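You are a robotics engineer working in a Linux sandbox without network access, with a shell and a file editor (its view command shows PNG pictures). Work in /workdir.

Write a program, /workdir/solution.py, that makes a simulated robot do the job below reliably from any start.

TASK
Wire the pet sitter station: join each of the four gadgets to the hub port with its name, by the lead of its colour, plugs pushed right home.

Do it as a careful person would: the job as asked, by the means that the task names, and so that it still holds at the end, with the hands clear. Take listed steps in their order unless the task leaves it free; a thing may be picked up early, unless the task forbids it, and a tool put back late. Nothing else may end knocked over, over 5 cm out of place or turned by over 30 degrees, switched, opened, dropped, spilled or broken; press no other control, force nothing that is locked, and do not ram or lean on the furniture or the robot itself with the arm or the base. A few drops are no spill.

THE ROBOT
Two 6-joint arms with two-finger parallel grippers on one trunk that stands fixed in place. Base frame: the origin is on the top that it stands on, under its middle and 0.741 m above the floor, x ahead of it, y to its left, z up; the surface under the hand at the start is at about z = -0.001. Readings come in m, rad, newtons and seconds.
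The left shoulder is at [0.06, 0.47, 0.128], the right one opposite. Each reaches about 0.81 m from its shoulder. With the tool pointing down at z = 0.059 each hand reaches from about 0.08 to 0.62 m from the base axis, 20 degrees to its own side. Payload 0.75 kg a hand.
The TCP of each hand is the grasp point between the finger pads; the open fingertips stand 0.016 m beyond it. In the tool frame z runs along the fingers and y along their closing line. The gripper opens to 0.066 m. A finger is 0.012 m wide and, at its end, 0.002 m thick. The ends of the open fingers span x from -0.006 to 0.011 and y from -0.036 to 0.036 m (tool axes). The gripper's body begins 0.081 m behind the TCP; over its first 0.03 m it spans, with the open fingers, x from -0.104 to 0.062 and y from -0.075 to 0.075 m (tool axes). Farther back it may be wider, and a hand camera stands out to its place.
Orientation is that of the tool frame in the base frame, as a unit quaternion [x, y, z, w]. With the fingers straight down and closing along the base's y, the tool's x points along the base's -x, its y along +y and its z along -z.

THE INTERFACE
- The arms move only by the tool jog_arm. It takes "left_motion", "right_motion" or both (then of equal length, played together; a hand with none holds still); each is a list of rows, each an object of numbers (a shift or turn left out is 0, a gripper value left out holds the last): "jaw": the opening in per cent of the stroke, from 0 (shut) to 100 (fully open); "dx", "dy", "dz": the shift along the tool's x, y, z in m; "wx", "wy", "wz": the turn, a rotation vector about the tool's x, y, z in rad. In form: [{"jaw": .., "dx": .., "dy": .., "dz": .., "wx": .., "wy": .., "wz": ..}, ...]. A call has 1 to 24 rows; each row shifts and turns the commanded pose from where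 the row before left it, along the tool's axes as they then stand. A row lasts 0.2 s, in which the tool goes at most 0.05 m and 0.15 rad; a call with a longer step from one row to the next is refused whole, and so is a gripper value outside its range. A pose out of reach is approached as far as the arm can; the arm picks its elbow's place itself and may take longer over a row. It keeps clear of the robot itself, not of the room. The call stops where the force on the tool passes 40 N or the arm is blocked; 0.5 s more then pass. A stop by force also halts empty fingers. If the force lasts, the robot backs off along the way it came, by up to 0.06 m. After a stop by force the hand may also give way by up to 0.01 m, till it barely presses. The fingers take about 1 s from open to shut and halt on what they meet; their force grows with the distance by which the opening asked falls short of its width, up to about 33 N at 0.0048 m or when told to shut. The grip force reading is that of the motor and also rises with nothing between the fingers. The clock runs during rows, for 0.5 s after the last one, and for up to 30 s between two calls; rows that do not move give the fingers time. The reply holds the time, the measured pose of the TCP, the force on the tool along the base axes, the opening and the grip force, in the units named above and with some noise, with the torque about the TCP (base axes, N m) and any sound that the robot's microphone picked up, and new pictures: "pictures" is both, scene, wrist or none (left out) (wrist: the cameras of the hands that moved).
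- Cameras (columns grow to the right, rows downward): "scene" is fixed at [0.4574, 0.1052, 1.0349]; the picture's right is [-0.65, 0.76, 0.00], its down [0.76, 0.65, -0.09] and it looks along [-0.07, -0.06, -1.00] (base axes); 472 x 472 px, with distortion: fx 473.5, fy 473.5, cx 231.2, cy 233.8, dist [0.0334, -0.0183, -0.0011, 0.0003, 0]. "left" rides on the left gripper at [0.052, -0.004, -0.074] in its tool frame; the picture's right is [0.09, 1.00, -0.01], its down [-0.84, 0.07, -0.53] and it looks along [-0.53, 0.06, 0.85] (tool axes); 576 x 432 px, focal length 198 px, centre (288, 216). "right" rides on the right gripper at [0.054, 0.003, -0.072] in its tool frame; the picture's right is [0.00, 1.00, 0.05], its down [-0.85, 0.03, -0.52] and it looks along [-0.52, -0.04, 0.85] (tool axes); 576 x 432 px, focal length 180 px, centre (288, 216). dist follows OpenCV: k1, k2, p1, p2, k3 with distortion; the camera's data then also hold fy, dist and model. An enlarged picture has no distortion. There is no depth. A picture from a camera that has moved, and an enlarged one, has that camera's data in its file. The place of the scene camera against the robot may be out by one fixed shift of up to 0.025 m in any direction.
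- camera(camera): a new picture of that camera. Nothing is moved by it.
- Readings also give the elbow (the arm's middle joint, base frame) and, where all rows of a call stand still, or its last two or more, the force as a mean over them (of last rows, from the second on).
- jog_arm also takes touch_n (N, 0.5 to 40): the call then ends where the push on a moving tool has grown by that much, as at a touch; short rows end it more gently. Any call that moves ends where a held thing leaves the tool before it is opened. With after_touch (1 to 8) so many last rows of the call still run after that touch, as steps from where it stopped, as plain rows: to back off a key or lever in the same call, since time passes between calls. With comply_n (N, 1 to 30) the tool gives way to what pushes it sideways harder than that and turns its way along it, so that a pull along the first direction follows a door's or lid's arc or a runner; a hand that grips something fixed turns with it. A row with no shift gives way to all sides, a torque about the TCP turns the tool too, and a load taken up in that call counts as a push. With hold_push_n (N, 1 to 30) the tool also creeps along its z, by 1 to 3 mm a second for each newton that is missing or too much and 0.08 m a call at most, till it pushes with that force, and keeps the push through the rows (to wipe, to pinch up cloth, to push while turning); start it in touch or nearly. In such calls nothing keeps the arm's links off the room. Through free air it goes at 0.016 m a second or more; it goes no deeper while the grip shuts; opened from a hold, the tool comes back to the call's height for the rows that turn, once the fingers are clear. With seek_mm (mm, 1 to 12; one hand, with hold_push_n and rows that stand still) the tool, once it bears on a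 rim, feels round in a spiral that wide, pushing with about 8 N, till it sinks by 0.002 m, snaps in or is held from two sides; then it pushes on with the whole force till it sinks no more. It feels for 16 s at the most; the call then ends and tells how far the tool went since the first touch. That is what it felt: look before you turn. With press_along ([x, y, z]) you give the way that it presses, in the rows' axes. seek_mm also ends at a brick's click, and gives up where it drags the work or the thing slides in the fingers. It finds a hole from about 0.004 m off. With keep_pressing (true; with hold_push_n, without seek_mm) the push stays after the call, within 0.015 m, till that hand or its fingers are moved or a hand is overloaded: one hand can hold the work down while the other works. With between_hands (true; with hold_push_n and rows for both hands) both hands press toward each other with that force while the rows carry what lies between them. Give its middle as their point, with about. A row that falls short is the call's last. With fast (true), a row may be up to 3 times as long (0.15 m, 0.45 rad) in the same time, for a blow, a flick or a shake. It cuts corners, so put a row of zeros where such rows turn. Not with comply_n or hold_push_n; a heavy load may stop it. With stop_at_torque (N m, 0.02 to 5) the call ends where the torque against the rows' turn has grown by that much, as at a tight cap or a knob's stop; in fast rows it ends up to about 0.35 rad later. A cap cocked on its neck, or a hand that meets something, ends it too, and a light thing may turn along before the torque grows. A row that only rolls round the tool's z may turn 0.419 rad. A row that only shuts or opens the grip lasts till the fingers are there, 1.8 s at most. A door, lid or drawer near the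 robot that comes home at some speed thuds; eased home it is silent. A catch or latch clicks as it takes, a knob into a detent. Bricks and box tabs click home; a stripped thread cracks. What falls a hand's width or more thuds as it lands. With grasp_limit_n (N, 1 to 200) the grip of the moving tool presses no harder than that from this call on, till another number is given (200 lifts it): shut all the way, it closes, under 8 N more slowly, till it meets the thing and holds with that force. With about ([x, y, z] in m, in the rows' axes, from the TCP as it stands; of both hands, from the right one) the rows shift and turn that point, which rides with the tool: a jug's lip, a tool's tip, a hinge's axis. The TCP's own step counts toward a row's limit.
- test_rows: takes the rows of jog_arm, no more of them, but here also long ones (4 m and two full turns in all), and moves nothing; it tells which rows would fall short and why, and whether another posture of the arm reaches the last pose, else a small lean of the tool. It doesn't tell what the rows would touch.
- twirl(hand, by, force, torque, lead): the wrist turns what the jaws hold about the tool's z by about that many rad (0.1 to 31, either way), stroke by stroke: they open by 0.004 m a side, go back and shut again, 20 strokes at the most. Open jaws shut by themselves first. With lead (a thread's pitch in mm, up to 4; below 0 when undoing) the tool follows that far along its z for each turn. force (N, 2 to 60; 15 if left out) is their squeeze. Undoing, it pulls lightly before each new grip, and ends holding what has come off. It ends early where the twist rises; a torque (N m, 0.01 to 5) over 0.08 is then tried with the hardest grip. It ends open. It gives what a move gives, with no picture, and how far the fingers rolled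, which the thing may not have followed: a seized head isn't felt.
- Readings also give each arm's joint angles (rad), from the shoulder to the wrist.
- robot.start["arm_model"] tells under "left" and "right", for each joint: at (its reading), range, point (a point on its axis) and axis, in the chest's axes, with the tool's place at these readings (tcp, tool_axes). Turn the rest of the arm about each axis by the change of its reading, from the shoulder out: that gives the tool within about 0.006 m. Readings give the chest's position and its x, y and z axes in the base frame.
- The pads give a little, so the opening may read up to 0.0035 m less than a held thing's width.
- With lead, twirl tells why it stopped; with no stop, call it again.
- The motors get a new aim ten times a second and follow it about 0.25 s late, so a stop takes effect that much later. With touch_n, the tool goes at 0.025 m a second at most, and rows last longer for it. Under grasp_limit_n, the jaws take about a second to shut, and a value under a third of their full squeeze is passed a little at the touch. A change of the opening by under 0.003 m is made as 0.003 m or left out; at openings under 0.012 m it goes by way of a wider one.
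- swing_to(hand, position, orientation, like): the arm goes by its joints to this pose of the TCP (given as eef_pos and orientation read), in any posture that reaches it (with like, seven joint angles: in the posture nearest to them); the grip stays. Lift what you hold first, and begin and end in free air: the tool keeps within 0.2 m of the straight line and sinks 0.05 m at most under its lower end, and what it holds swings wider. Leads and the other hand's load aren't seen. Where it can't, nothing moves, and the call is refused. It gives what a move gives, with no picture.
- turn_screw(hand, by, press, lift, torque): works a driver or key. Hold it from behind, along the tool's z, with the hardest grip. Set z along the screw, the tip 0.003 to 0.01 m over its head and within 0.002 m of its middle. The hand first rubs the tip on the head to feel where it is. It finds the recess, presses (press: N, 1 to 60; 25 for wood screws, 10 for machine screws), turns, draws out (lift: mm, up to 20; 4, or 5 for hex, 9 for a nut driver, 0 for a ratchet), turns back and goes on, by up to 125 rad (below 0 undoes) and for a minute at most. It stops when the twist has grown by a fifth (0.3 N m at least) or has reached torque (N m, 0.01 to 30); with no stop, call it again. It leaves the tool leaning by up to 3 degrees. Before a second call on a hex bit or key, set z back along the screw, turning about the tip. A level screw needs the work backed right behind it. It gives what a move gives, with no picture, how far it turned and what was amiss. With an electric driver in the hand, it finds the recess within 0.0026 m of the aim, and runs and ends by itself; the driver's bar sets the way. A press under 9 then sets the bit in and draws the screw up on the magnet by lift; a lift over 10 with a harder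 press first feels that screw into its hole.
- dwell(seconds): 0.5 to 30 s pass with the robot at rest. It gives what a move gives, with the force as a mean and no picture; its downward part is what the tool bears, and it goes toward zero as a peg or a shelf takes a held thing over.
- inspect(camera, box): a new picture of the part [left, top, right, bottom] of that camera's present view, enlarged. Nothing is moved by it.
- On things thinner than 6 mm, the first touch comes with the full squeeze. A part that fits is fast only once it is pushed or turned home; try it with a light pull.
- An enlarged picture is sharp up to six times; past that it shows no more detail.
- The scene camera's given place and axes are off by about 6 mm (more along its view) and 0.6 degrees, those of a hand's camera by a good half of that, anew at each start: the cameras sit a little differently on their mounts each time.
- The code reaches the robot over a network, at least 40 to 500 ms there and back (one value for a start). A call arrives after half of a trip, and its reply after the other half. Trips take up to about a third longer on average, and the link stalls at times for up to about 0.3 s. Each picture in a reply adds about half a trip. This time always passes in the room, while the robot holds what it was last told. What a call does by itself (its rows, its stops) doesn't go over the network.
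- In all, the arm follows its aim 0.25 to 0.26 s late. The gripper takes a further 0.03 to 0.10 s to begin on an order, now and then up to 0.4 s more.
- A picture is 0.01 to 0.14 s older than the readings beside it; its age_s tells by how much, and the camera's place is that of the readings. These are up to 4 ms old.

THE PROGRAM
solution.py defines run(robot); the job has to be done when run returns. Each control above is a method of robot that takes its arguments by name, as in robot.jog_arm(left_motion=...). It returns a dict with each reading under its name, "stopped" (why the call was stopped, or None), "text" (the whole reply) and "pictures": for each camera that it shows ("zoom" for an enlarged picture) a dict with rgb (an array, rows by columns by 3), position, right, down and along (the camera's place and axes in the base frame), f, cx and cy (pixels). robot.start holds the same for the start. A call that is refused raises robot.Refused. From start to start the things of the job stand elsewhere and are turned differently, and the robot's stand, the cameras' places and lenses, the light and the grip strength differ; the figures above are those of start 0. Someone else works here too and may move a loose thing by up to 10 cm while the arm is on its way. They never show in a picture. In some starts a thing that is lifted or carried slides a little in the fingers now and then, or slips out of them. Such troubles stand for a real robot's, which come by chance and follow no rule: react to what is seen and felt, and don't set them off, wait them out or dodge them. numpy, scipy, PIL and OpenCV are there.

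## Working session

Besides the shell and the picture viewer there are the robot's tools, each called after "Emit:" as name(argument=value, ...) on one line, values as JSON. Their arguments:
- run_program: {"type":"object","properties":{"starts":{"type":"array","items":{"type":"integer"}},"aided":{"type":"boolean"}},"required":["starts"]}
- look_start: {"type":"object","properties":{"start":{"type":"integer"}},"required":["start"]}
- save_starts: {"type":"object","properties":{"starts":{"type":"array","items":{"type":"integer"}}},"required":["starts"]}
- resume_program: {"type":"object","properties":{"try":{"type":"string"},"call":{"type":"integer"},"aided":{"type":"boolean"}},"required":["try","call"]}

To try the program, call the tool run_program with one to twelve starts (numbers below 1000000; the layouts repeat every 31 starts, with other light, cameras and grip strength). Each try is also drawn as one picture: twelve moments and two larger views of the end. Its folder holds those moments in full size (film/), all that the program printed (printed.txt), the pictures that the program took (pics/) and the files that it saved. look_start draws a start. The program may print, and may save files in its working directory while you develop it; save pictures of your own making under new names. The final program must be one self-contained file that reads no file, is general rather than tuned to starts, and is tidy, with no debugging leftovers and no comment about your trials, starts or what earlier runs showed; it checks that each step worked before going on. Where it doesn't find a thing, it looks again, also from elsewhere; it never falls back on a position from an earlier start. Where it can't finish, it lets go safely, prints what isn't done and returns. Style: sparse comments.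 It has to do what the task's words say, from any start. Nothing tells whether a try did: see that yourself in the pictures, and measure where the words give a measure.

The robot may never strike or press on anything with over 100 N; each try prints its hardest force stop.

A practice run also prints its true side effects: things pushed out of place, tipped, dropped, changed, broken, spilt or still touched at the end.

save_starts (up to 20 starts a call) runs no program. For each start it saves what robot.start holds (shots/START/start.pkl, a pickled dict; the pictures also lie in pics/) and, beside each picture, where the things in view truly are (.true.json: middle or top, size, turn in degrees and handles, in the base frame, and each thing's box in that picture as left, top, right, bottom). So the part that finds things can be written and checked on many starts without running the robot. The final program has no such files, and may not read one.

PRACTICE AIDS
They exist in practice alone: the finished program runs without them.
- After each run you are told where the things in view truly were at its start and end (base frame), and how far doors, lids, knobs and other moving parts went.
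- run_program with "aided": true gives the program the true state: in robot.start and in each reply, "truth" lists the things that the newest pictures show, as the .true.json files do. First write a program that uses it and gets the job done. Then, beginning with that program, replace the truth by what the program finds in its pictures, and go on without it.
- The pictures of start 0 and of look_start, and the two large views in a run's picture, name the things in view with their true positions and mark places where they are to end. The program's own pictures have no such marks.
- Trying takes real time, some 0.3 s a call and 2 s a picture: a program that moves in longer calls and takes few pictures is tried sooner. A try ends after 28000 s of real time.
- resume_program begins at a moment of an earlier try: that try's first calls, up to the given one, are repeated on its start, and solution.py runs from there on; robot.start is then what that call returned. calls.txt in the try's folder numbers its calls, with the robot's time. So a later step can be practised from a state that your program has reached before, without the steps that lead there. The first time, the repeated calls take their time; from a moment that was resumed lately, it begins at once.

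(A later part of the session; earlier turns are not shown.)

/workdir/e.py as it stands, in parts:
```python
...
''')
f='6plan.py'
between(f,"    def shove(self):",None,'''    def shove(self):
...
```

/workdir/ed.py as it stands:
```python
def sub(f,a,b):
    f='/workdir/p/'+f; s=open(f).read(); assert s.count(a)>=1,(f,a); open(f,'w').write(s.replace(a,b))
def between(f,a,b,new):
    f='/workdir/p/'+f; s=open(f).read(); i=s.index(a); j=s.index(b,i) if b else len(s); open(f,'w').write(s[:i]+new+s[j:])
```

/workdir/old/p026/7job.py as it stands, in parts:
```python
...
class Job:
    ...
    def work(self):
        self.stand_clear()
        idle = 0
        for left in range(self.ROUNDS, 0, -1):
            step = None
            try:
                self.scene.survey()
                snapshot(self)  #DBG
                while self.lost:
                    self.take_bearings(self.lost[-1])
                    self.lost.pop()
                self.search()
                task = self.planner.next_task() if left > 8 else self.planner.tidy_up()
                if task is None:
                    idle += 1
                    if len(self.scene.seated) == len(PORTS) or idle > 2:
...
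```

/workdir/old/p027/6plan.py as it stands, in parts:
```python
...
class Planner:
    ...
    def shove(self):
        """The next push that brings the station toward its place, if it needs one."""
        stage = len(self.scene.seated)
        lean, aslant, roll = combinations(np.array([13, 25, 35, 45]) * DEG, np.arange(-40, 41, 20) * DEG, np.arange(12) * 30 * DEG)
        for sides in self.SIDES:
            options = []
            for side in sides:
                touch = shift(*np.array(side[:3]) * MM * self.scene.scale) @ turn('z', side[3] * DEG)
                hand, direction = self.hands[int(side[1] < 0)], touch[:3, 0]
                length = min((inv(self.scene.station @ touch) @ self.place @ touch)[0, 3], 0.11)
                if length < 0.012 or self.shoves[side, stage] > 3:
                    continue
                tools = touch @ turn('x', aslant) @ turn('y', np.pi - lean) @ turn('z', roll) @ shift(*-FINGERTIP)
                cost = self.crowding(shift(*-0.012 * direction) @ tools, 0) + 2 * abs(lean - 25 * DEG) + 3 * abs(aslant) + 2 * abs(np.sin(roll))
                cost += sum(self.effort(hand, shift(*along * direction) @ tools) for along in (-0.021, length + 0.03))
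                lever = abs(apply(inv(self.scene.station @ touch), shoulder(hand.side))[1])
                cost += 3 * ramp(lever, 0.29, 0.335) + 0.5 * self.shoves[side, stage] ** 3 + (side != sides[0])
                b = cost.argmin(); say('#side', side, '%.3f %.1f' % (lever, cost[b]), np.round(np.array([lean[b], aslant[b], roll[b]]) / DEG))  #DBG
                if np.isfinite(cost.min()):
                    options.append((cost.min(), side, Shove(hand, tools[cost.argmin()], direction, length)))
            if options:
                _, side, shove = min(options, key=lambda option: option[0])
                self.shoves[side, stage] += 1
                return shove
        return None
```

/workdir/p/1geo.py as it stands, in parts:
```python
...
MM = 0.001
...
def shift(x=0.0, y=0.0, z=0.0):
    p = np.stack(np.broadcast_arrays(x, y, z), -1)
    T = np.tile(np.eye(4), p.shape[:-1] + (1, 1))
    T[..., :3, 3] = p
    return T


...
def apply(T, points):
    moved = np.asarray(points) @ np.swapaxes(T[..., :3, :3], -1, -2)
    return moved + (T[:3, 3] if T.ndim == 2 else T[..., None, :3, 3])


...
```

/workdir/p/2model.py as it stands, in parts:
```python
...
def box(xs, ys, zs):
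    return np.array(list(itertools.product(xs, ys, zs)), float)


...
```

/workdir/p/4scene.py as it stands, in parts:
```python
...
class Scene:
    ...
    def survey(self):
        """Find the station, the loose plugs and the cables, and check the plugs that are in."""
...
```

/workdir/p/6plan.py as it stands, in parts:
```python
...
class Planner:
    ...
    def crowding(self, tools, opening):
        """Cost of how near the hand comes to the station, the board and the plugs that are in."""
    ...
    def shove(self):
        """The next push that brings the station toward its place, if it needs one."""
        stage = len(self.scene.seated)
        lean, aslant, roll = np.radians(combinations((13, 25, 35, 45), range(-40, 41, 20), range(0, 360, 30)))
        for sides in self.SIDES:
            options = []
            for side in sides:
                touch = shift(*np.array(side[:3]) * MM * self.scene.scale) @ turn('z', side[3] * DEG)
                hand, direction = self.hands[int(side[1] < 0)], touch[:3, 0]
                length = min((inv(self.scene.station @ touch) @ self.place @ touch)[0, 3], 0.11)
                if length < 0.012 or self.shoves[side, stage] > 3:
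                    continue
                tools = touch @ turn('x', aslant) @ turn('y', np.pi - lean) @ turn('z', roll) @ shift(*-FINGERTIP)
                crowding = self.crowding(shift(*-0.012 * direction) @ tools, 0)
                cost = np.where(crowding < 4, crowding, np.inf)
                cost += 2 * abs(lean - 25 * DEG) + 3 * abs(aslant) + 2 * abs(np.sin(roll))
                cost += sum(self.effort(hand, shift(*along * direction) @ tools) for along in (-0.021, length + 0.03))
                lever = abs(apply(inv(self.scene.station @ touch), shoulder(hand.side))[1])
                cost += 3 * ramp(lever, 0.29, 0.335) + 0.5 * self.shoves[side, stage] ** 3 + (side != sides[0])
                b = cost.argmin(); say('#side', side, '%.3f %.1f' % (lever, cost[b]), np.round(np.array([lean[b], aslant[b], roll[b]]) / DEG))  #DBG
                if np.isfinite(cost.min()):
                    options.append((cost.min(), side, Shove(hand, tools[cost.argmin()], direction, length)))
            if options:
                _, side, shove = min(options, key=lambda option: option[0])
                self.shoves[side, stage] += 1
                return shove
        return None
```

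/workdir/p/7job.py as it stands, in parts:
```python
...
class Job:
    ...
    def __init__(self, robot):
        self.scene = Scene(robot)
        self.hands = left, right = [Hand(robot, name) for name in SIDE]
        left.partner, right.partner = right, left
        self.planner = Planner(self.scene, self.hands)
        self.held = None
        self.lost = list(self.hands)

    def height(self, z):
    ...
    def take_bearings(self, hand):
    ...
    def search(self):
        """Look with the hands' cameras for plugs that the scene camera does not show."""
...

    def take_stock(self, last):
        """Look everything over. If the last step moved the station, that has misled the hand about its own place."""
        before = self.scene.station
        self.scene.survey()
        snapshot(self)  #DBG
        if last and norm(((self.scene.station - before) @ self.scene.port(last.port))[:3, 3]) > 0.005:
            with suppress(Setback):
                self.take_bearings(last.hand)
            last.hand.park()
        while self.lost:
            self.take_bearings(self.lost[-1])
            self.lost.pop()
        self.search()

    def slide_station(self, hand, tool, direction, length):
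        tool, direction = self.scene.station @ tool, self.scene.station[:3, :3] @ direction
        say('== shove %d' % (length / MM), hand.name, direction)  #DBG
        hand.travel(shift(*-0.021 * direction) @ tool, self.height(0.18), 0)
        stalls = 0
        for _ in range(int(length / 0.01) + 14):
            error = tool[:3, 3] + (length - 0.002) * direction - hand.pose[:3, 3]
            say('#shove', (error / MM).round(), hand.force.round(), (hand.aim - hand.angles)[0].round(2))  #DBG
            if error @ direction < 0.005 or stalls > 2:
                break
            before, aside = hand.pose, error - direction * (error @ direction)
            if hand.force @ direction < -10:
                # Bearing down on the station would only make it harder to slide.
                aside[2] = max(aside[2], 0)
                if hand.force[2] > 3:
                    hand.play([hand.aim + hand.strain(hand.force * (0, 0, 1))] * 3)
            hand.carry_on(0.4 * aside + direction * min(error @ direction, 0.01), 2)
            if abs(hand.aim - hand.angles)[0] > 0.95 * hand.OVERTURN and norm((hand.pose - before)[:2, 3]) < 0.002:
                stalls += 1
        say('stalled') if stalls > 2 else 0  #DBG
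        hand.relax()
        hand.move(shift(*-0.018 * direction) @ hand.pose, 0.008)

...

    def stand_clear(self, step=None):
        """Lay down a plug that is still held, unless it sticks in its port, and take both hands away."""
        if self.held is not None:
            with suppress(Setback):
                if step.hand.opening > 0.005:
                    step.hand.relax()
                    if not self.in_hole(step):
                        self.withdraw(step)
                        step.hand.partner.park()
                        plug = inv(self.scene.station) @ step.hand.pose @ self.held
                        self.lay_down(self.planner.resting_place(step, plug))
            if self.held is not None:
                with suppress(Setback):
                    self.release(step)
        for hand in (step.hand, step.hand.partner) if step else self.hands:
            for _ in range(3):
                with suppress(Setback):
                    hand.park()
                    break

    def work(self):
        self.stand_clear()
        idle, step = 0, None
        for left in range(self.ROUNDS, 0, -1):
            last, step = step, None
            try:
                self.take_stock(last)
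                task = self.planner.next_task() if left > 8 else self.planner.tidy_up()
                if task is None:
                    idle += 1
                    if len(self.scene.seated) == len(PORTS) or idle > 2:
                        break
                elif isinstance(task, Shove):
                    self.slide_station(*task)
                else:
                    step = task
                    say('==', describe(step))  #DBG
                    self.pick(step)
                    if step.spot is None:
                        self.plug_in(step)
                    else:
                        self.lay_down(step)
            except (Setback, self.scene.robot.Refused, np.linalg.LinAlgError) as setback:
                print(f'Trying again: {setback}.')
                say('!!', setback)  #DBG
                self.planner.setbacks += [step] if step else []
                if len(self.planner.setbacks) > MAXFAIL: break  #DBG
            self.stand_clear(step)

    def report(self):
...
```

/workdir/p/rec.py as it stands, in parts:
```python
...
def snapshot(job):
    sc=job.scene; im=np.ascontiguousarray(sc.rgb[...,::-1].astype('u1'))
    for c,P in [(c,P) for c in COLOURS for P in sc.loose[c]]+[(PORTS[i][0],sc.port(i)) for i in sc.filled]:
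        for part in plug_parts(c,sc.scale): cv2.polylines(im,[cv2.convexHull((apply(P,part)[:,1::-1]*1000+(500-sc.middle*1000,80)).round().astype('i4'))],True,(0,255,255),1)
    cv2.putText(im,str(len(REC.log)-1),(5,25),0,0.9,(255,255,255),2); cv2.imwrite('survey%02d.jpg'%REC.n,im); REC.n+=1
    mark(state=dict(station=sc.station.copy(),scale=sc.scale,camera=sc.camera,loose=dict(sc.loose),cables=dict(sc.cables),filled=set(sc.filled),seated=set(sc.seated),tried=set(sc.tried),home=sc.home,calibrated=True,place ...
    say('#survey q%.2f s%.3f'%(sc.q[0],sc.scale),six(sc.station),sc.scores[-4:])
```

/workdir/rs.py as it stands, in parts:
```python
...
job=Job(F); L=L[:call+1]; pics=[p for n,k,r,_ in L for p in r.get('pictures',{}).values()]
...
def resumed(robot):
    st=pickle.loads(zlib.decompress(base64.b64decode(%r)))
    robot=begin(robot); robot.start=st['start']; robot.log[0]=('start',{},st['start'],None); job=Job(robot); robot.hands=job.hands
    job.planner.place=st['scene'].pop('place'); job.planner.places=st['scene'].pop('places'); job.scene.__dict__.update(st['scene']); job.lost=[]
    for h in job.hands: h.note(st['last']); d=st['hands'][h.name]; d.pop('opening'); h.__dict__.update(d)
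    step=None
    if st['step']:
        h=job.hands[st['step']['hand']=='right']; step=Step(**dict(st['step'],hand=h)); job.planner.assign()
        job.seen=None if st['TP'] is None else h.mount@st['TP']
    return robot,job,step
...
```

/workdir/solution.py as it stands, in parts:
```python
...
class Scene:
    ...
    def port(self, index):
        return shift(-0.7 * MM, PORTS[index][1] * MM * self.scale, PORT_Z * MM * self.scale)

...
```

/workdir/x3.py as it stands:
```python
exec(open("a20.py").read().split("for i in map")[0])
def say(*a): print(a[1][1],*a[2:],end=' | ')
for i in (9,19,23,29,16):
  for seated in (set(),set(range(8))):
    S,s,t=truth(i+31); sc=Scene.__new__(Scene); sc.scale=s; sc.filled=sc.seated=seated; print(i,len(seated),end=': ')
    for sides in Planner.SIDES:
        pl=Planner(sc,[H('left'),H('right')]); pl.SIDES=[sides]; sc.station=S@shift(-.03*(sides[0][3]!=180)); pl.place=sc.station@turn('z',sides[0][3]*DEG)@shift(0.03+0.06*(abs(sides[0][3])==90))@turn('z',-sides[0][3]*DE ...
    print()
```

View /workdir/runs/028_start53/film.png

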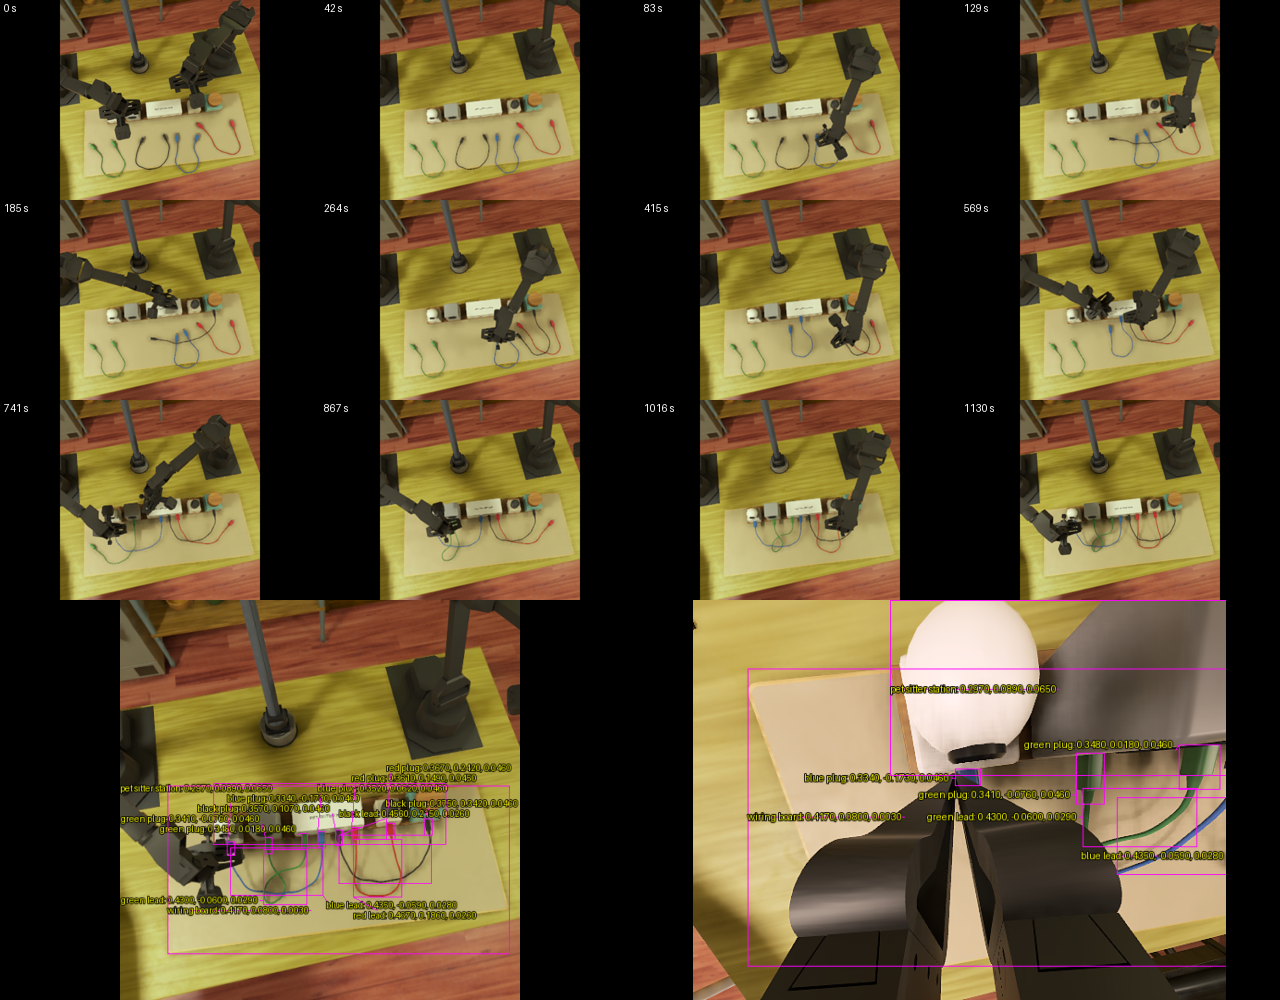

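```bash
cd /workdir && python3 - <<'E'
from ed import *
between('7job.py','    def take_stock','    def slide_station','''    def take_stock(self):
        before = self.scene.station
        self.scene.survey()
        snapshot(self)  #DBG
        for hand, bearings in self.bearings.items():
            # Hands place themselves by the station, so what they saw since it moved is wrong.
            if abs(apply(self.scene.station - before, box((0,), (-0.27, 0.27), (0,)))).max() > 0.005:
                hand.offset, hand.tilt = bearings
        for hand in reversed(self.hands):
            if hand not in self.bearings:
                self.take_bearings(hand)
            self.bearings[hand] = hand.offset, hand.tilt
        self.search()

''')
sub('7job.py','''        self.lost = list(self.hands)
''','''        self.bearings = {}
''')
sub('7job.py','''        idle, step = 0, None
        for left in range(self.ROUNDS, 0, -1):
            last, step = step, None
            try:
                self.take_stock(last)
''','''        idle = 0
        for left in range(self.ROUNDS, 0, -1):
            step = None
            try:
                self.take_stock()
''')
sub('6plan.py','crowding < 4, crowding','crowding < 1.5, crowding')
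E
sed -i 's/; job.lost=\[\]//; s/^    step=None$/    step=None; job.bearings={h:(h.offset,h.tilt) for h in job.hands}/' rs.py
python3 x3.py | sed -E 's/\[[^]]*\]//g; s/0\.[0-9]{3} //g'; ./mkfinal; cat > x.py <<'E'
def experiment(robot,job,step):
    job.take_stock()
    job.planner.place=job.scene.home@shift(-0.03)
    for _ in range(2):
        job.slide_station(*job.planner.shove()); job.stand_clear()
        for h in job.hands: h.offset=h.offset+(0.018,-0.008,0)
        job.take_stock(); say('offsets',[h.offset/MM for h in job.hands])
    job.work(); job.report()
E
python3 rs.py 027_start53 627 x.py
```

```text
9 0: -285 1.9  | -295 2.7  | 299 0.1  | -318 6.5  | 228 1.0  | 312 0.0  | -132 13.5  | -270 0.0  | 270 0.0  | 
9 8: -285 2.6  | -295 2.7  | 299 0.1  | -318 6.5  | 228 1.0  | 312 0.0  | -132 13.5  | -270 0.0  | 270 0.0  | 
19 0: -285 1.0  | -295 2.5  | 299 0.0  | -318 4.2  | 228 1.0  | 312 0.0  | -132 9.5  | -270 0.0  | 270 0.0  | 
19 8: -285 2.6  | -295 2.5  | 299 0.0  | -318 4.2  | 228 1.0  | 312 0.0  | -132 9.5  | -270 0.0  | 270 0.0  | 
23 0: -285 0.0  | -295 1.0  | 299 1.0  | -318 0.0  | 228 6.2  | 312 5.0  | -132 1.0  | -270 0.0  | 270 0.0  | 
23 8: -285 2.3  | -295 1.9  | 299 1.0  | -318 0.0  | 228 6.2  | 312 5.0  | -132 1.0  | -270 0.0  | 270 0.0  | 
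29 0: -285 0.0  | -295 1.1  | 299 0.3  | -318 0.0  | 228 3.9  | 312 2.8  | -132 1.1  | -270 0.0  | 270 0.0  | 
29 8: -285 2.1  | -295 1.8  | 299 0.3  | -318 0.0  | 228 3.9  | 312 2.8  | -132 1.1  | -270 0.0  | 270 0.0  | 
16 0: -285 0.0  | -295 1.0  | 299 0.0  | -318 0.1  | 228 1.0  | 312 0.0  | -132 1.0  | -270 0.0  | 270 0.0  | 
16 8: -285 2.2  | -295 1.8  | 299 0.0  | -318 0.1  | 228 1.0  | 312 0.0  | -132 1.0  | -270 0.0  | 270 0.0  | 
1746 lines; >120: 0
```

Emit:
resume_program(try="027_start53", call=627)

```text
start 53: the program ran to its end; ended at 1198 s after 85 calls; force stops 0; side effects: none; picture: runs/029_start53/film.png
truly, at the start (base frame, m): green lead middle [0.523, -0.22, 0.011]; green plug middle [0.42, -0.306, 0.015], turned 129.0 degrees; green plug middle [0.426, -0.199, 0.015], turned 113.0 degrees; black lead middle [0.538, -0.016, 0.011]; black plug middle [0.439, -0.054, 0.015], turned 55.0 degrees; black plug middle [0.447, 0.065, 0.015], turned 107.0 degrees; blue lead middle [0.574, 0.155, 0.01]; blue plug middle [0.461, 0.126, 0.015], turned 83.0 degrees; blue plug middle [0.48, 0.229, 0.015], turned 54.0 degrees; red lead middle [0.534, 0.366, 0.011]; red plug middle [0.423, 0.259, 0.015], turned 125.0 degrees; red plug middle [0.446, 0.431, 0.015], turned 90.0 degrees; pet sitter station middle [0.299, 0.088, 0.065], turned 86.0 degrees; wiring board middle [0.419, 0.08, 0.003], turned 86.0 degrees
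truly, at the end (base frame, m): green lead middle [0.435, -0.055, 0.029]; green plug middle [0.354, 0.02, 0.046], turned 85.0 degrees; green plug middle [0.347, -0.074, 0.046], turned 86.0 degrees; black lead middle [0.461, 0.219, 0.026]; black plug middle [0.362, 0.109, 0.046], turned 87.0 degrees; black plug middle [0.379, 0.344, 0.046], turned 85.0 degrees; blue lead middle [0.441, -0.057, 0.027]; blue plug middle [0.34, -0.171, 0.046], turned 88.0 degrees; blue plug middle [0.357, 0.064, 0.046], turned 83.0 degrees; red lead middle [0.472, 0.194, 0.025]; red plug middle [0.366, 0.151, 0.046], turned 84.0 degrees; red plug middle [0.372, 0.244, 0.046], turned 87.0 degrees; tea towel middle [0.666, -0.691, 0.14], its own corners [[0.834, -0.803, 0.138], [0.832, -0.799, 0.14], [0.826, -0.8, 0.141], [0.821, -0.8, 0.143]], 27% lying open
All four leads are plugged in.
```

```bash
cd /workdir && ./lg 029_start53 | cut -c1-120; python3 - <<'E'
from ed import *
sub('6plan.py','''                crowding = self.crowding(shift(*-0.012 * direction) @ tools, 0)
                cost = np.where(crowding < 1.5, crowding, np.inf)
''','''                cost = self.crowding(shift(*-0.012 * direction) @ tools, 0)
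''')
sub('6plan.py','''                if length < 0.012 or self.shoves[side, stage] > 3:''','''                taken = any(norm((self.scene.port(index) - touch)[:2, 3]) < 0.02 for index in self.scene.filled)
                if length < 0.012 or taken or self.shoves[side, stage] > 3:''')
E
python3 x3.py | sed -E 's/\[[^]]*\]//g; s/0\.[0-9]{3} //g' | head -4; ./mkfinal; grep -n -i -E "DBG|say\(|mark\(|truth|pickle|open\(" solution.py; sed -n '/^# -* the job/,$p' solution.py | sed -n '1,110p'; sed -n '/def stand_clear/,$p' solution.py
```

```text
## 029_start53
3 == shove 26 right [-1 0.1 0]
23 offsets [array([12.4, 13.4, -1.3]), array([13.5, -0.5, -2.2])]
23 == shove 29 left [-1 0.1 0]
42 offsets [array([12.4, 13.4, -1.3]), array([13.5, -0.5, -2.2])]
45 == shove 33 right [1 -0.1 0]
66 == shove 31 left [1 0 0]
9 0: -285 1.9  | -295 2.7  | 299 0.1  | -318 6.5  | 228 1.0  | 312 0.0  | -132 13.5  | -270 0.0  | 270 0.0  | 
9 8: -295 2.7  | 299 0.1  | -318 6.5  | 228 1.0  | 312 0.0  | -132 13.5  | -270 0.0  | 270 0.0  | 
19 0: -285 1.0  | -295 2.5  | 299 0.0  | -318 4.2  | 228 1.0  | 312 0.0  | -132 9.5  | -270 0.0  | 270 0.0  | 
19 8: -295 2.5  | 299 0.0  | -318 4.2  | 228 1.0  | 312 0.0  | -132 9.5  | -270 0.0  | 270 0.0  | 
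1746 lines; >120: 0
# ---------------------------------------------------------------- the job

class Job:
    ROUNDS = 70
    HOLDING_FORCE = 28
    LOOKING_OPENING = 0.036
    ROCKING = np.radians([(0, 0), (-2.5, 0), (-2.5, 1.5), (0, 1.5), (2.5, 0), (2.5, -1.5), (0, -1.5), (-1, 0), (0, 0)])

    def __init__(self, robot):
        self.scene = Scene(robot)
        self.hands = left, right = [Hand(robot, name) for name in SIDE]
        left.partner, right.partner = right, left
        self.planner = Planner(self.scene, self.hands)
        self.held = None
        self.bearings = {}

    def height(self, z):
        return self.scene.station[2, 3] + z

    def locate(self, hand, view, y, spread, within):
        """Set the hand's pose right by the marks on the station's face."""
        station = self.scene.station
        guess = inv(hand.pose @ hand.mount) @ station
        for index in self.scene.filled:
            plug = guess @ self.scene.port(index)
            if (plug @ shift(0.042))[2, 3] > 0.04:
                view.hide(plug, plug_parts(PORTS[index][0], self.scene.scale), view.focal / 80)
        seen, quality = fit_face(view, guess, self.scene.scale, y, spread, within)
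        if quality > 0.65:
            hand.seen_at(station @ inv(seen) @ inv(hand.mount))
        return quality > 0.65

    def take_bearings(self, hand):
        station = self.scene.station
        for y in np.array([0.22, 0.27, 0.16]) * -hand.side:
            hand.travel(station @ shift(0.08, y, 0.08) @ turn('x', np.pi), self.height(0.18), hand.STROKE)
            view = hand.look(apply(station, box((0,), (y - 0.1, y + 0.1), (-0.04, 0.11))))
            if self.locate(hand, view, y, spread_of(12, 3), 35):
                return hand.park()
        raise Setback(f'the {hand.name} camera does not find the ports')

    def search(self):
        """Look with the hands' cameras for plugs that the scene camera does not show."""
        for hand in self.hands:
            for y in np.array([0.07, 0.25]) * -hand.side + self.scene.middle:
                if self.scene.missing():
                    lookout = self.scene.station @ shift(0.02, y, 0.16) @ turn('x', np.pi)
                    hand.travel(lookout, self.height(0.18), hand.STROKE)
                    view = hand.look()
                    view.pose = hand.pose @ hand.mount
                    for colour, hue in self.scene.colour_maps([view]).items():
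                        self.scene.find_plugs([view], hue, colour)
            hand.park()

    def take_stock(self):
        before = self.scene.station
        self.scene.survey()
        for hand, bearings in self.bearings.items():
            # Hands place themselves by the station, so what they saw since it moved is wrong.
            if abs(apply(self.scene.station - before, box((0,), (-0.27, 0.27), (0,)))).max() > 0.005:
                hand.offset, hand.tilt = bearings
        for hand in reversed(self.hands):
            if hand not in self.bearings:
                self.take_bearings(hand)
            self.bearings[hand] = hand.offset, hand.tilt
        self.search()

    def slide_station(self, hand, tool, direction, length):
        tool, direction = self.scene.station @ tool, self.scene.station[:3, :3] @ direction
        hand.travel(shift(*-0.021 * direction) @ tool, self.height(0.18), 0)
        stalls = 0
        for _ in range(int(length / 0.01) + 14):
            error = tool[:3, 3] + (length - 0.002) * direction - hand.pose[:3, 3]
            if error @ direction < 0.005 or stalls > 2:
                break
            before, aside = hand.pose, error - direction * (error @ direction)
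            if hand.force @ direction < -10:
                # Bearing down on the station would only make it harder to slide.
                aside[2] = max(aside[2], 0)
                if hand.force[2] > 3:
                    hand.play([hand.aim + hand.strain(hand.force * (0, 0, 1))] * 3)
            hand.carry_on(0.4 * aside + direction * min(error @ direction, 0.01), 2)
            if abs(hand.aim - hand.angles)[0] > 0.95 * hand.OVERTURN and norm((hand.pose - before)[:2, 3]) < 0.002:
                stalls += 1
        hand.relax()
        hand.move(shift(*-0.018 * direction) @ hand.pose, 0.008)

    def see_plug(self, step, plug, fitting, spread, within):
        """Where the lying plug is, as the hand's camera sees it."""
        hand = step.hand
        view = hand.look(apply(plug, box((-15 - within, 45 + within), (-12 - within, 12 + within), (0,)) * MM))
        view.hide_other_leads(step.colour)
        camera = hand.pose @ hand.mount
        seen, quality = fitting(view, inv(camera) @ plug, self.scene.scale, step.colour, spread, within)
        if quality < 0.5:
            raise Setback(f'the {step.colour} plug is not where it was')
        return camera @ seen

    def see_held(self, step, view, within):
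        """Check that the plug is in the fingers, and note how."""
        hand, scale = step.hand, self.scene.scale
        # The fingers centre a plug and square it up, so it is sought like that first.
        pinch = inv(step.grip) @ shift(0.023)
        slip = inv(pinch) @ self.held @ shift(0.023)
        centred = nudge(pinch, np.r_[slip[:3, 3], rotvec(slip)] * (1, 0, 0.7, 1, 1, 0)) @ shift(-0.023)
        centred, last = inv(hand.mount) @ centred, inv(hand.mount) @ self.held
        seen, quality = fit_plug(view, centred, scale, step.colour, spread_of((3, 0.3, 1.5), (1.5, 5, 0.6)), within)
        if quality < 0.7:
            other = fit_tilted_plug(view, last, scale, step.colour, spread_of((4, 1, 3), (4, 6, 2)), within, (0,))
            if other[1] > quality + 0.08:
    def stand_clear(self, step=None):
        """Lay down a plug that is still held, unless it sticks in its port, and take both hands away."""
        if self.held is not None:
            with suppress(Setback):
                if step.hand.opening > 0.005:
                    step.hand.relax()
                    if not self.in_hole(step):
                        self.withdraw(step)
                        step.hand.partner.park()
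                        plug = inv(self.scene.station) @ step.hand.pose @ self.held
                        self.lay_down(self.planner.resting_place(step, plug))
            if self.held is not None:
                with suppress(Setback):
                    self.release(step)
        for hand in (step.hand, step.hand.partner) if step else self.hands:
            for _ in range(3):
                with suppress(Setback):
                    hand.park()
                    break

    def work(self):
        self.stand_clear()
        idle = 0
        for left in range(self.ROUNDS, 0, -1):
            step = None
            try:
                self.take_stock()
                task = self.planner.next_task() if left > 8 else self.planner.tidy_up()
                if task is None:
                    idle += 1
                    if len(self.scene.seated) == len(PORTS) or idle > 2:
                        break
                elif isinstance(task, Shove):
                    self.slide_station(*task)
                else:
                    step = task
                    self.pick(step)
                    if step.spot is None:
                        self.plug_in(step)
                    else:
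                        self.lay_down(step)
            except (Setback, self.scene.robot.Refused, np.linalg.LinAlgError) as setback:
                print(f'Trying again: {setback}.')
                self.planner.setbacks += [step] if step else []
            self.stand_clear(step)

    def report(self):
        missing = [index for index in range(len(PORTS)) if index not in self.scene.seated]
        for index in missing:
            colour, y = PORTS[index]
            owner = 'hub' if abs(y) < 100 else 'gadget'
            print(f"Not done: the {colour} lead is not home in the {owner}'s {LABEL[colour][0]} port.")
        if not missing:
            print('All four leads are plugged in.')
        if self.scene.calibrated and norm((self.scene.station - self.scene.home)[:3, 3]) > 0.03:
            print('Not done: the station is not back in its place.')


def run(robot):
    job = Job(robot)
    try:
        job.work()
    finally:
        job.report()
```

```bash
cd /workdir && ls && wc -l solution.py && python -c "import ast;ast.parse(open('solution.py').read())" && sed -n 1,200p solution.py
```

```text
a1.py
a10.py
a11.py
a12.py
a13.py
a14.py
a15.py
a16.py
a17.py
a18.py
a19.py
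a2.py
a20.py
a21.py
a22.py
a23.py
a24.py
a25.py
a26.py
a27.py
a28.py
a29.py
a3.py
a30.py
a31.py
a32.py
a33.py
a34.py
a35.py
a36.py
a37.py
a38.py
a39.py
a4.py
a40.py
a41.py
a42.py
a5.py
a6.py
a7.py
a8.py
a9.py
bear.pkl
camfit.pkl
e.py
ed.py
faces.pkl
glyph.pkl
lb
lg
looks.pkl
mk
mkfinal
mont.py
o1.txt
o2.txt
old
p
pics
rs.py
runs
shots
show.py
solution.py
src
start0
surveys.pkl
sv.py
sv2.py
tips.pkl
u2.py
util.py
v
x.py
x3.py
x4.py
1745 solution.py
"""Wire the pet sitter station: each gadget to the hub port of its name, by the lead of its colour."""
import itertools
from collections import Counter, namedtuple
from contextlib import suppress

import cv2
import numpy as np
from numpy.linalg import inv, norm
from scipy.spatial import cKDTree
from scipy.spatial.transform import Rotation

MM = 0.001
DEG = np.pi / 180


# ---------------------------------------------------------------- poses (4 x 4, single or stacked)

def shift(x=0.0, y=0.0, z=0.0):
    p = np.stack(np.broadcast_arrays(x, y, z), -1)
    T = np.tile(np.eye(4), p.shape[:-1] + (1, 1))
    T[..., :3, 3] = p
    return T


def turn(axis, angle):
    T = np.tile(np.eye(4), np.shape(angle) + (1, 1))
    i, j = {'x': (1, 2), 'y': (2, 0), 'z': (0, 1)}[axis]
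    T[..., i, i] = T[..., j, j] = np.cos(angle)
    T[..., j, i] = np.sin(angle)
    T[..., i, j] = -np.sin(angle)
    return T


def spin(vector):
    T = np.eye(4)
    T[:3, :3] = cv2.Rodrigues(np.asarray(vector, float))[0]
    return T


def rotvec(T):
    return Rotation.from_matrix(T[..., :3, :3]).as_rotvec()


def yaw_of(T):
    return np.arctan2(T[..., 1, 0], T[..., 0, 0])


def apply(T, points):
    moved = np.asarray(points) @ np.swapaxes(T[..., :3, :3], -1, -2)
    return moved + (T[:3, 3] if T.ndim == 2 else T[..., None, :3, 3])


def nudge(T, x, pivot=np.zeros(3)):
    D = spin(x[3:6])
    D[:3, 3] = x[:3] + pivot - D[:3, :3] @ pivot
    return T @ D


def blend(A, B, t):
    T = A @ spin(t * rotvec(inv(A) @ B))
    T[:3, 3] += t * (B[:3, 3] - A[:3, 3])
    return T


def combinations(*axes):
    return [a.ravel() for a in np.meshgrid(*axes, indexing='ij')]


# ---------------------------------------------------------------- arm kinematics

SIDE = {'left': -1, 'right': 1}
UPPER_ARM, FOREARM, HAND, BEND = 0.3059, 0.3, 0.1997, 0.196
STRETCH = 0.601
LOW = np.array([-3.03, -1.75, BEND + 0.1, -3.03, 0.15, -3.035])
HIGH = np.array([3.03, 1.21, 3.05, 3.03, 2.18, 3.035])


def shoulder(side):
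    return np.array([0.06, -0.47 * side, 0.128])


def links(side, q):
    base = shift(*shoulder(side)) @ turn('z', side * q[..., 0])
    elbow = base @ turn('y', q[..., 1] + BEND) @ shift(z=UPPER_ARM)
    wrist = elbow @ turn('y', q[..., 2] - BEND) @ shift(z=FOREARM)
    roll = turn('z', side * q[..., 3]) @ turn('y', q[..., 4]) @ turn('z', side * q[..., 5])
    return base, elbow, wrist, wrist @ roll @ shift(z=HAND)


def forward(side, q):
    return links(side, q)[-1]


def to_wrist(side, T):
    return T[..., :3, 3] - HAND * T[..., :3, 2] - shoulder(side)


def joints(side, T):
    w = to_wrist(side, T)
    waist = np.arctan2(w[..., 1], w[..., 0])
    bend = np.arccos(np.clip(((w * w).sum(-1) - UPPER_ARM ** 2 - FOREARM ** 2) / (2 * UPPER_ARM * FOREARM), -1, 1))
    lift = np.arctan2(norm(w[..., :2], axis=-1), w[..., 2])
    lift = lift - np.arctan2(FOREARM * np.sin(bend), UPPER_ARM + FOREARM * np.cos(bend))
    M = turn('y', -lift - bend) @ turn('z', -waist) @ T
    return np.stack([side * waist, lift - BEND, bend + BEND, side * np.arctan2(M[..., 1, 2], M[..., 0, 2]),
                     np.arccos(np.clip(M[..., 2, 2], -1, 1)), side * np.arctan2(M[..., 2, 1], -M[..., 2, 0])], -1)


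def jacobian(side, q):
    return (forward(side, q + 1e-5 * np.eye(6)) - forward(side, q))[:, :3, 3].T / 1e-5


def within_reach(side, T):
    """T, leaning toward the shoulder as little as the arm's length allows."""
    for _ in range(200):
        w = to_wrist(side, T)
        if norm(w) <= STRETCH and joints(side, T)[1] < HIGH[1] - 0.01:
            break
        axis = T[:3, :3].T @ np.cross(T[:3, 2], w)
        T = T @ spin(0.005 * axis / norm(axis))
    return T


# ---------------------------------------------------------------- shapes, in mm at nominal size
# Station frame: x out of the ported face, y along it from the hub's middle, z up from the board.
# Plug frame: x from the front of the body toward the cable, y across its width.

COLOURS = ('green', 'black', 'blue', 'red')
PORTS = [('blue', -270), ('green', -168), ('green', -69), ('blue', -23),
         ('black', 23), ('red', 69), ('red', 165), ('black', 270)]
PORT_Z, BAR_Z, LABEL_Z = 39.8, 23.5, 59.6
HOLE = {'green': (4.6,), 'black': (6.6,), 'blue': (13.2, 9.2), 'red': (13.3, 5.7)}
TIP = {'green': (3.5,), 'black': (5.5,), 'blue': (12, 8), 'red': (12, 4.5)}
TIP_LENGTH = {'green': 14, 'black': 10, 'blue': 13, 'red': 9}
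CABLE_LENGTH = 355
WIDTH = {'green': 14, 'black': 14, 'blue': 17, 'red': 18}
LABEL = {'green': ('SPEAKER', 5.5, (-16.82, -11.42, -6.04, -0.67, 5.33, 10.76, 16.26)),
         'black': ('TREATS', 6.65, (-16.54, -9.84, -2.99, 3.68, 9.58, 15.83)),
         'blue': ('CAMERA', 6.05, (-16.3, -9.9, -3.0, 3.62, 9.9, 16.07)),
         'red': ('LASER', 7.77, (-15.87, -8.47, -0.55, 7.23, 15.13))}
FONT = {
    'A': [(-12, 100, -49, 0, -28, 0, -19, 26, 19, 26, 28, 0, 49, 0, 12, 100), (0, 84, 14, 41, -14, 41)],
    'C': [(-15, 101, -30, 93, -42, 78, -47, 51, -42, 25, -28, 7, -8, -2, 15, -2, 35, 7, 47, 25, 31, 32, 21, 18, 4, 13,
           -14, 18, -26, 37, -25, 67, -14, 83, 3, 88, 18, 84, 28, 71, 46, 77, 35, 93, 12, 102)],
    'E': [(-41, 100, -41, 0, 41, 0, 41, 16, -20, 16, -20, 43, 33, 43, 33, 58, -20, 58, -20, 84, 38, 84, 38, 100)],
    'K': [(-45, 100, -45, 0, -25, 0, -25, 36, -12, 46, 22, 0, 46, 0, 2, 57, 42, 100, 19, 100, -25, 55, -25, 100)],
    'L': [(-37, 100, -37, 0, 37, 0, 37, 16, -17, 16, -17, 100)],
    'M': [(-51, 100, -51, 0, -33, 0, -33, 80, -8, 0, 8, 0, 33, 80, 33, 0, 51, 0, 51, 100, 23, 100, 0, 24, -23, 100)],
    'P': [(-41, 100, -41, 0, -21, 0, -21, 35, 17, 37, 33, 47, 41, 66, 38, 83, 28, 94, 11, 100),
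          (-21, 85, 13, 84, 21, 74, 20, 60, 9, 51, -21, 51)],
    'R': [(-45, 100, -45, 0, -25, 0, -25, 38, 0, 38, 23, 0, 46, 0, 19, 42, 36, 53, 42, 72, 34, 91, 12, 100),
          (-25, 84, 14, 83, 21, 75, 21, 63, 11, 54, -25, 54)],
    'S': [(-22, 98, -38, 84, -36, 61, -23, 50, 16, 39, 24, 28, 15, 15, -12, 15, -24, 29, -43, 25, -33, 7, -13, -1,
           13, -1, 35, 8, 43, 30, 33, 51, -14, 65, -20, 75, -11, 85, 13, 85, 21, 74, 40, 78, 31, 95, 4, 102)],
    'T': [(-43, 100, -43, 84, -10, 84, -10, 0, 10, 0, 10, 84, 43, 84, 43, 100)]}


def box(xs, ys, zs):
    return np.array(list(itertools.product(xs, ys, zs)), float)


def section(size):
    """Anticlockwise outline of a circle (diameter,) or a rectangle (width, height)."""
    if len(size) == 2:
        return np.array([(-1, -1), (1, -1), (1, 1), (-1, 1)]) * size / 2
    a = np.arange(24) * np.pi / 12
    return np.c_[np.cos(a), np.sin(a)] * size[0] / 2


def rounded(width, height, radius):
    a = (np.arange(20) + 0.5) * np.pi / 10
    ring = np.c_[np.cos(a), np.sin(a)]
    return radius * ring + np.sign(ring) * (np.array([width, height]) / 2 - radius)


def loft(axis, *rings):
    return np.vstack([np.insert(ring, axis, at, 1) for at, ring in rings])


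def plug_parts(colour, scale):
    """Body, boot and tip, each as the corners of a convex solid."""
    body, tip = rounded(WIDTH[colour] - 0.15, 13.85, 2.5), section(TIP[colour])
    parts = [loft(0, (0, body), (30, body)), loft(0, (30, section((8.7,))), (42, section((5.4,)))),
             loft(0, (0, tip), (-TIP_LENGTH[colour], tip))]
    return [part * MM * scale for part in parts]


def port_marks(colour, y, scale, lettering=True):
    """Outlines of the hole, the colour bar and the name, with the ink on their left."""
    shapes = [section(HOLE[colour]) + (y, PORT_Z), section((28, 4)) + (y, BAR_Z)]
    word, height, middles = LABEL[colour]
    for letter, middle in zip(word, middles if lettering else ()):
        shapes += [(np.reshape(s, (-1, 2)) - (0, 50)) * height / 100 + (y + middle, LABEL_Z) for s in FONT[letter]]
    return [loft(0, (0, shape)) * MM * scale for shape in shapes]


def finger_parts(opening):
    """Both blades, then both roots, in the tool frame."""
    blade = [(8.4, .3, 15.6), (-1.2, .3, 15.6), (8.4, 1.8, 15.6), (-1.2, 1.8, 15.6),
             (-25.4, 6.75, -50), (18.65, 26.9, -38), (18.65, 6.75, -38)]
```

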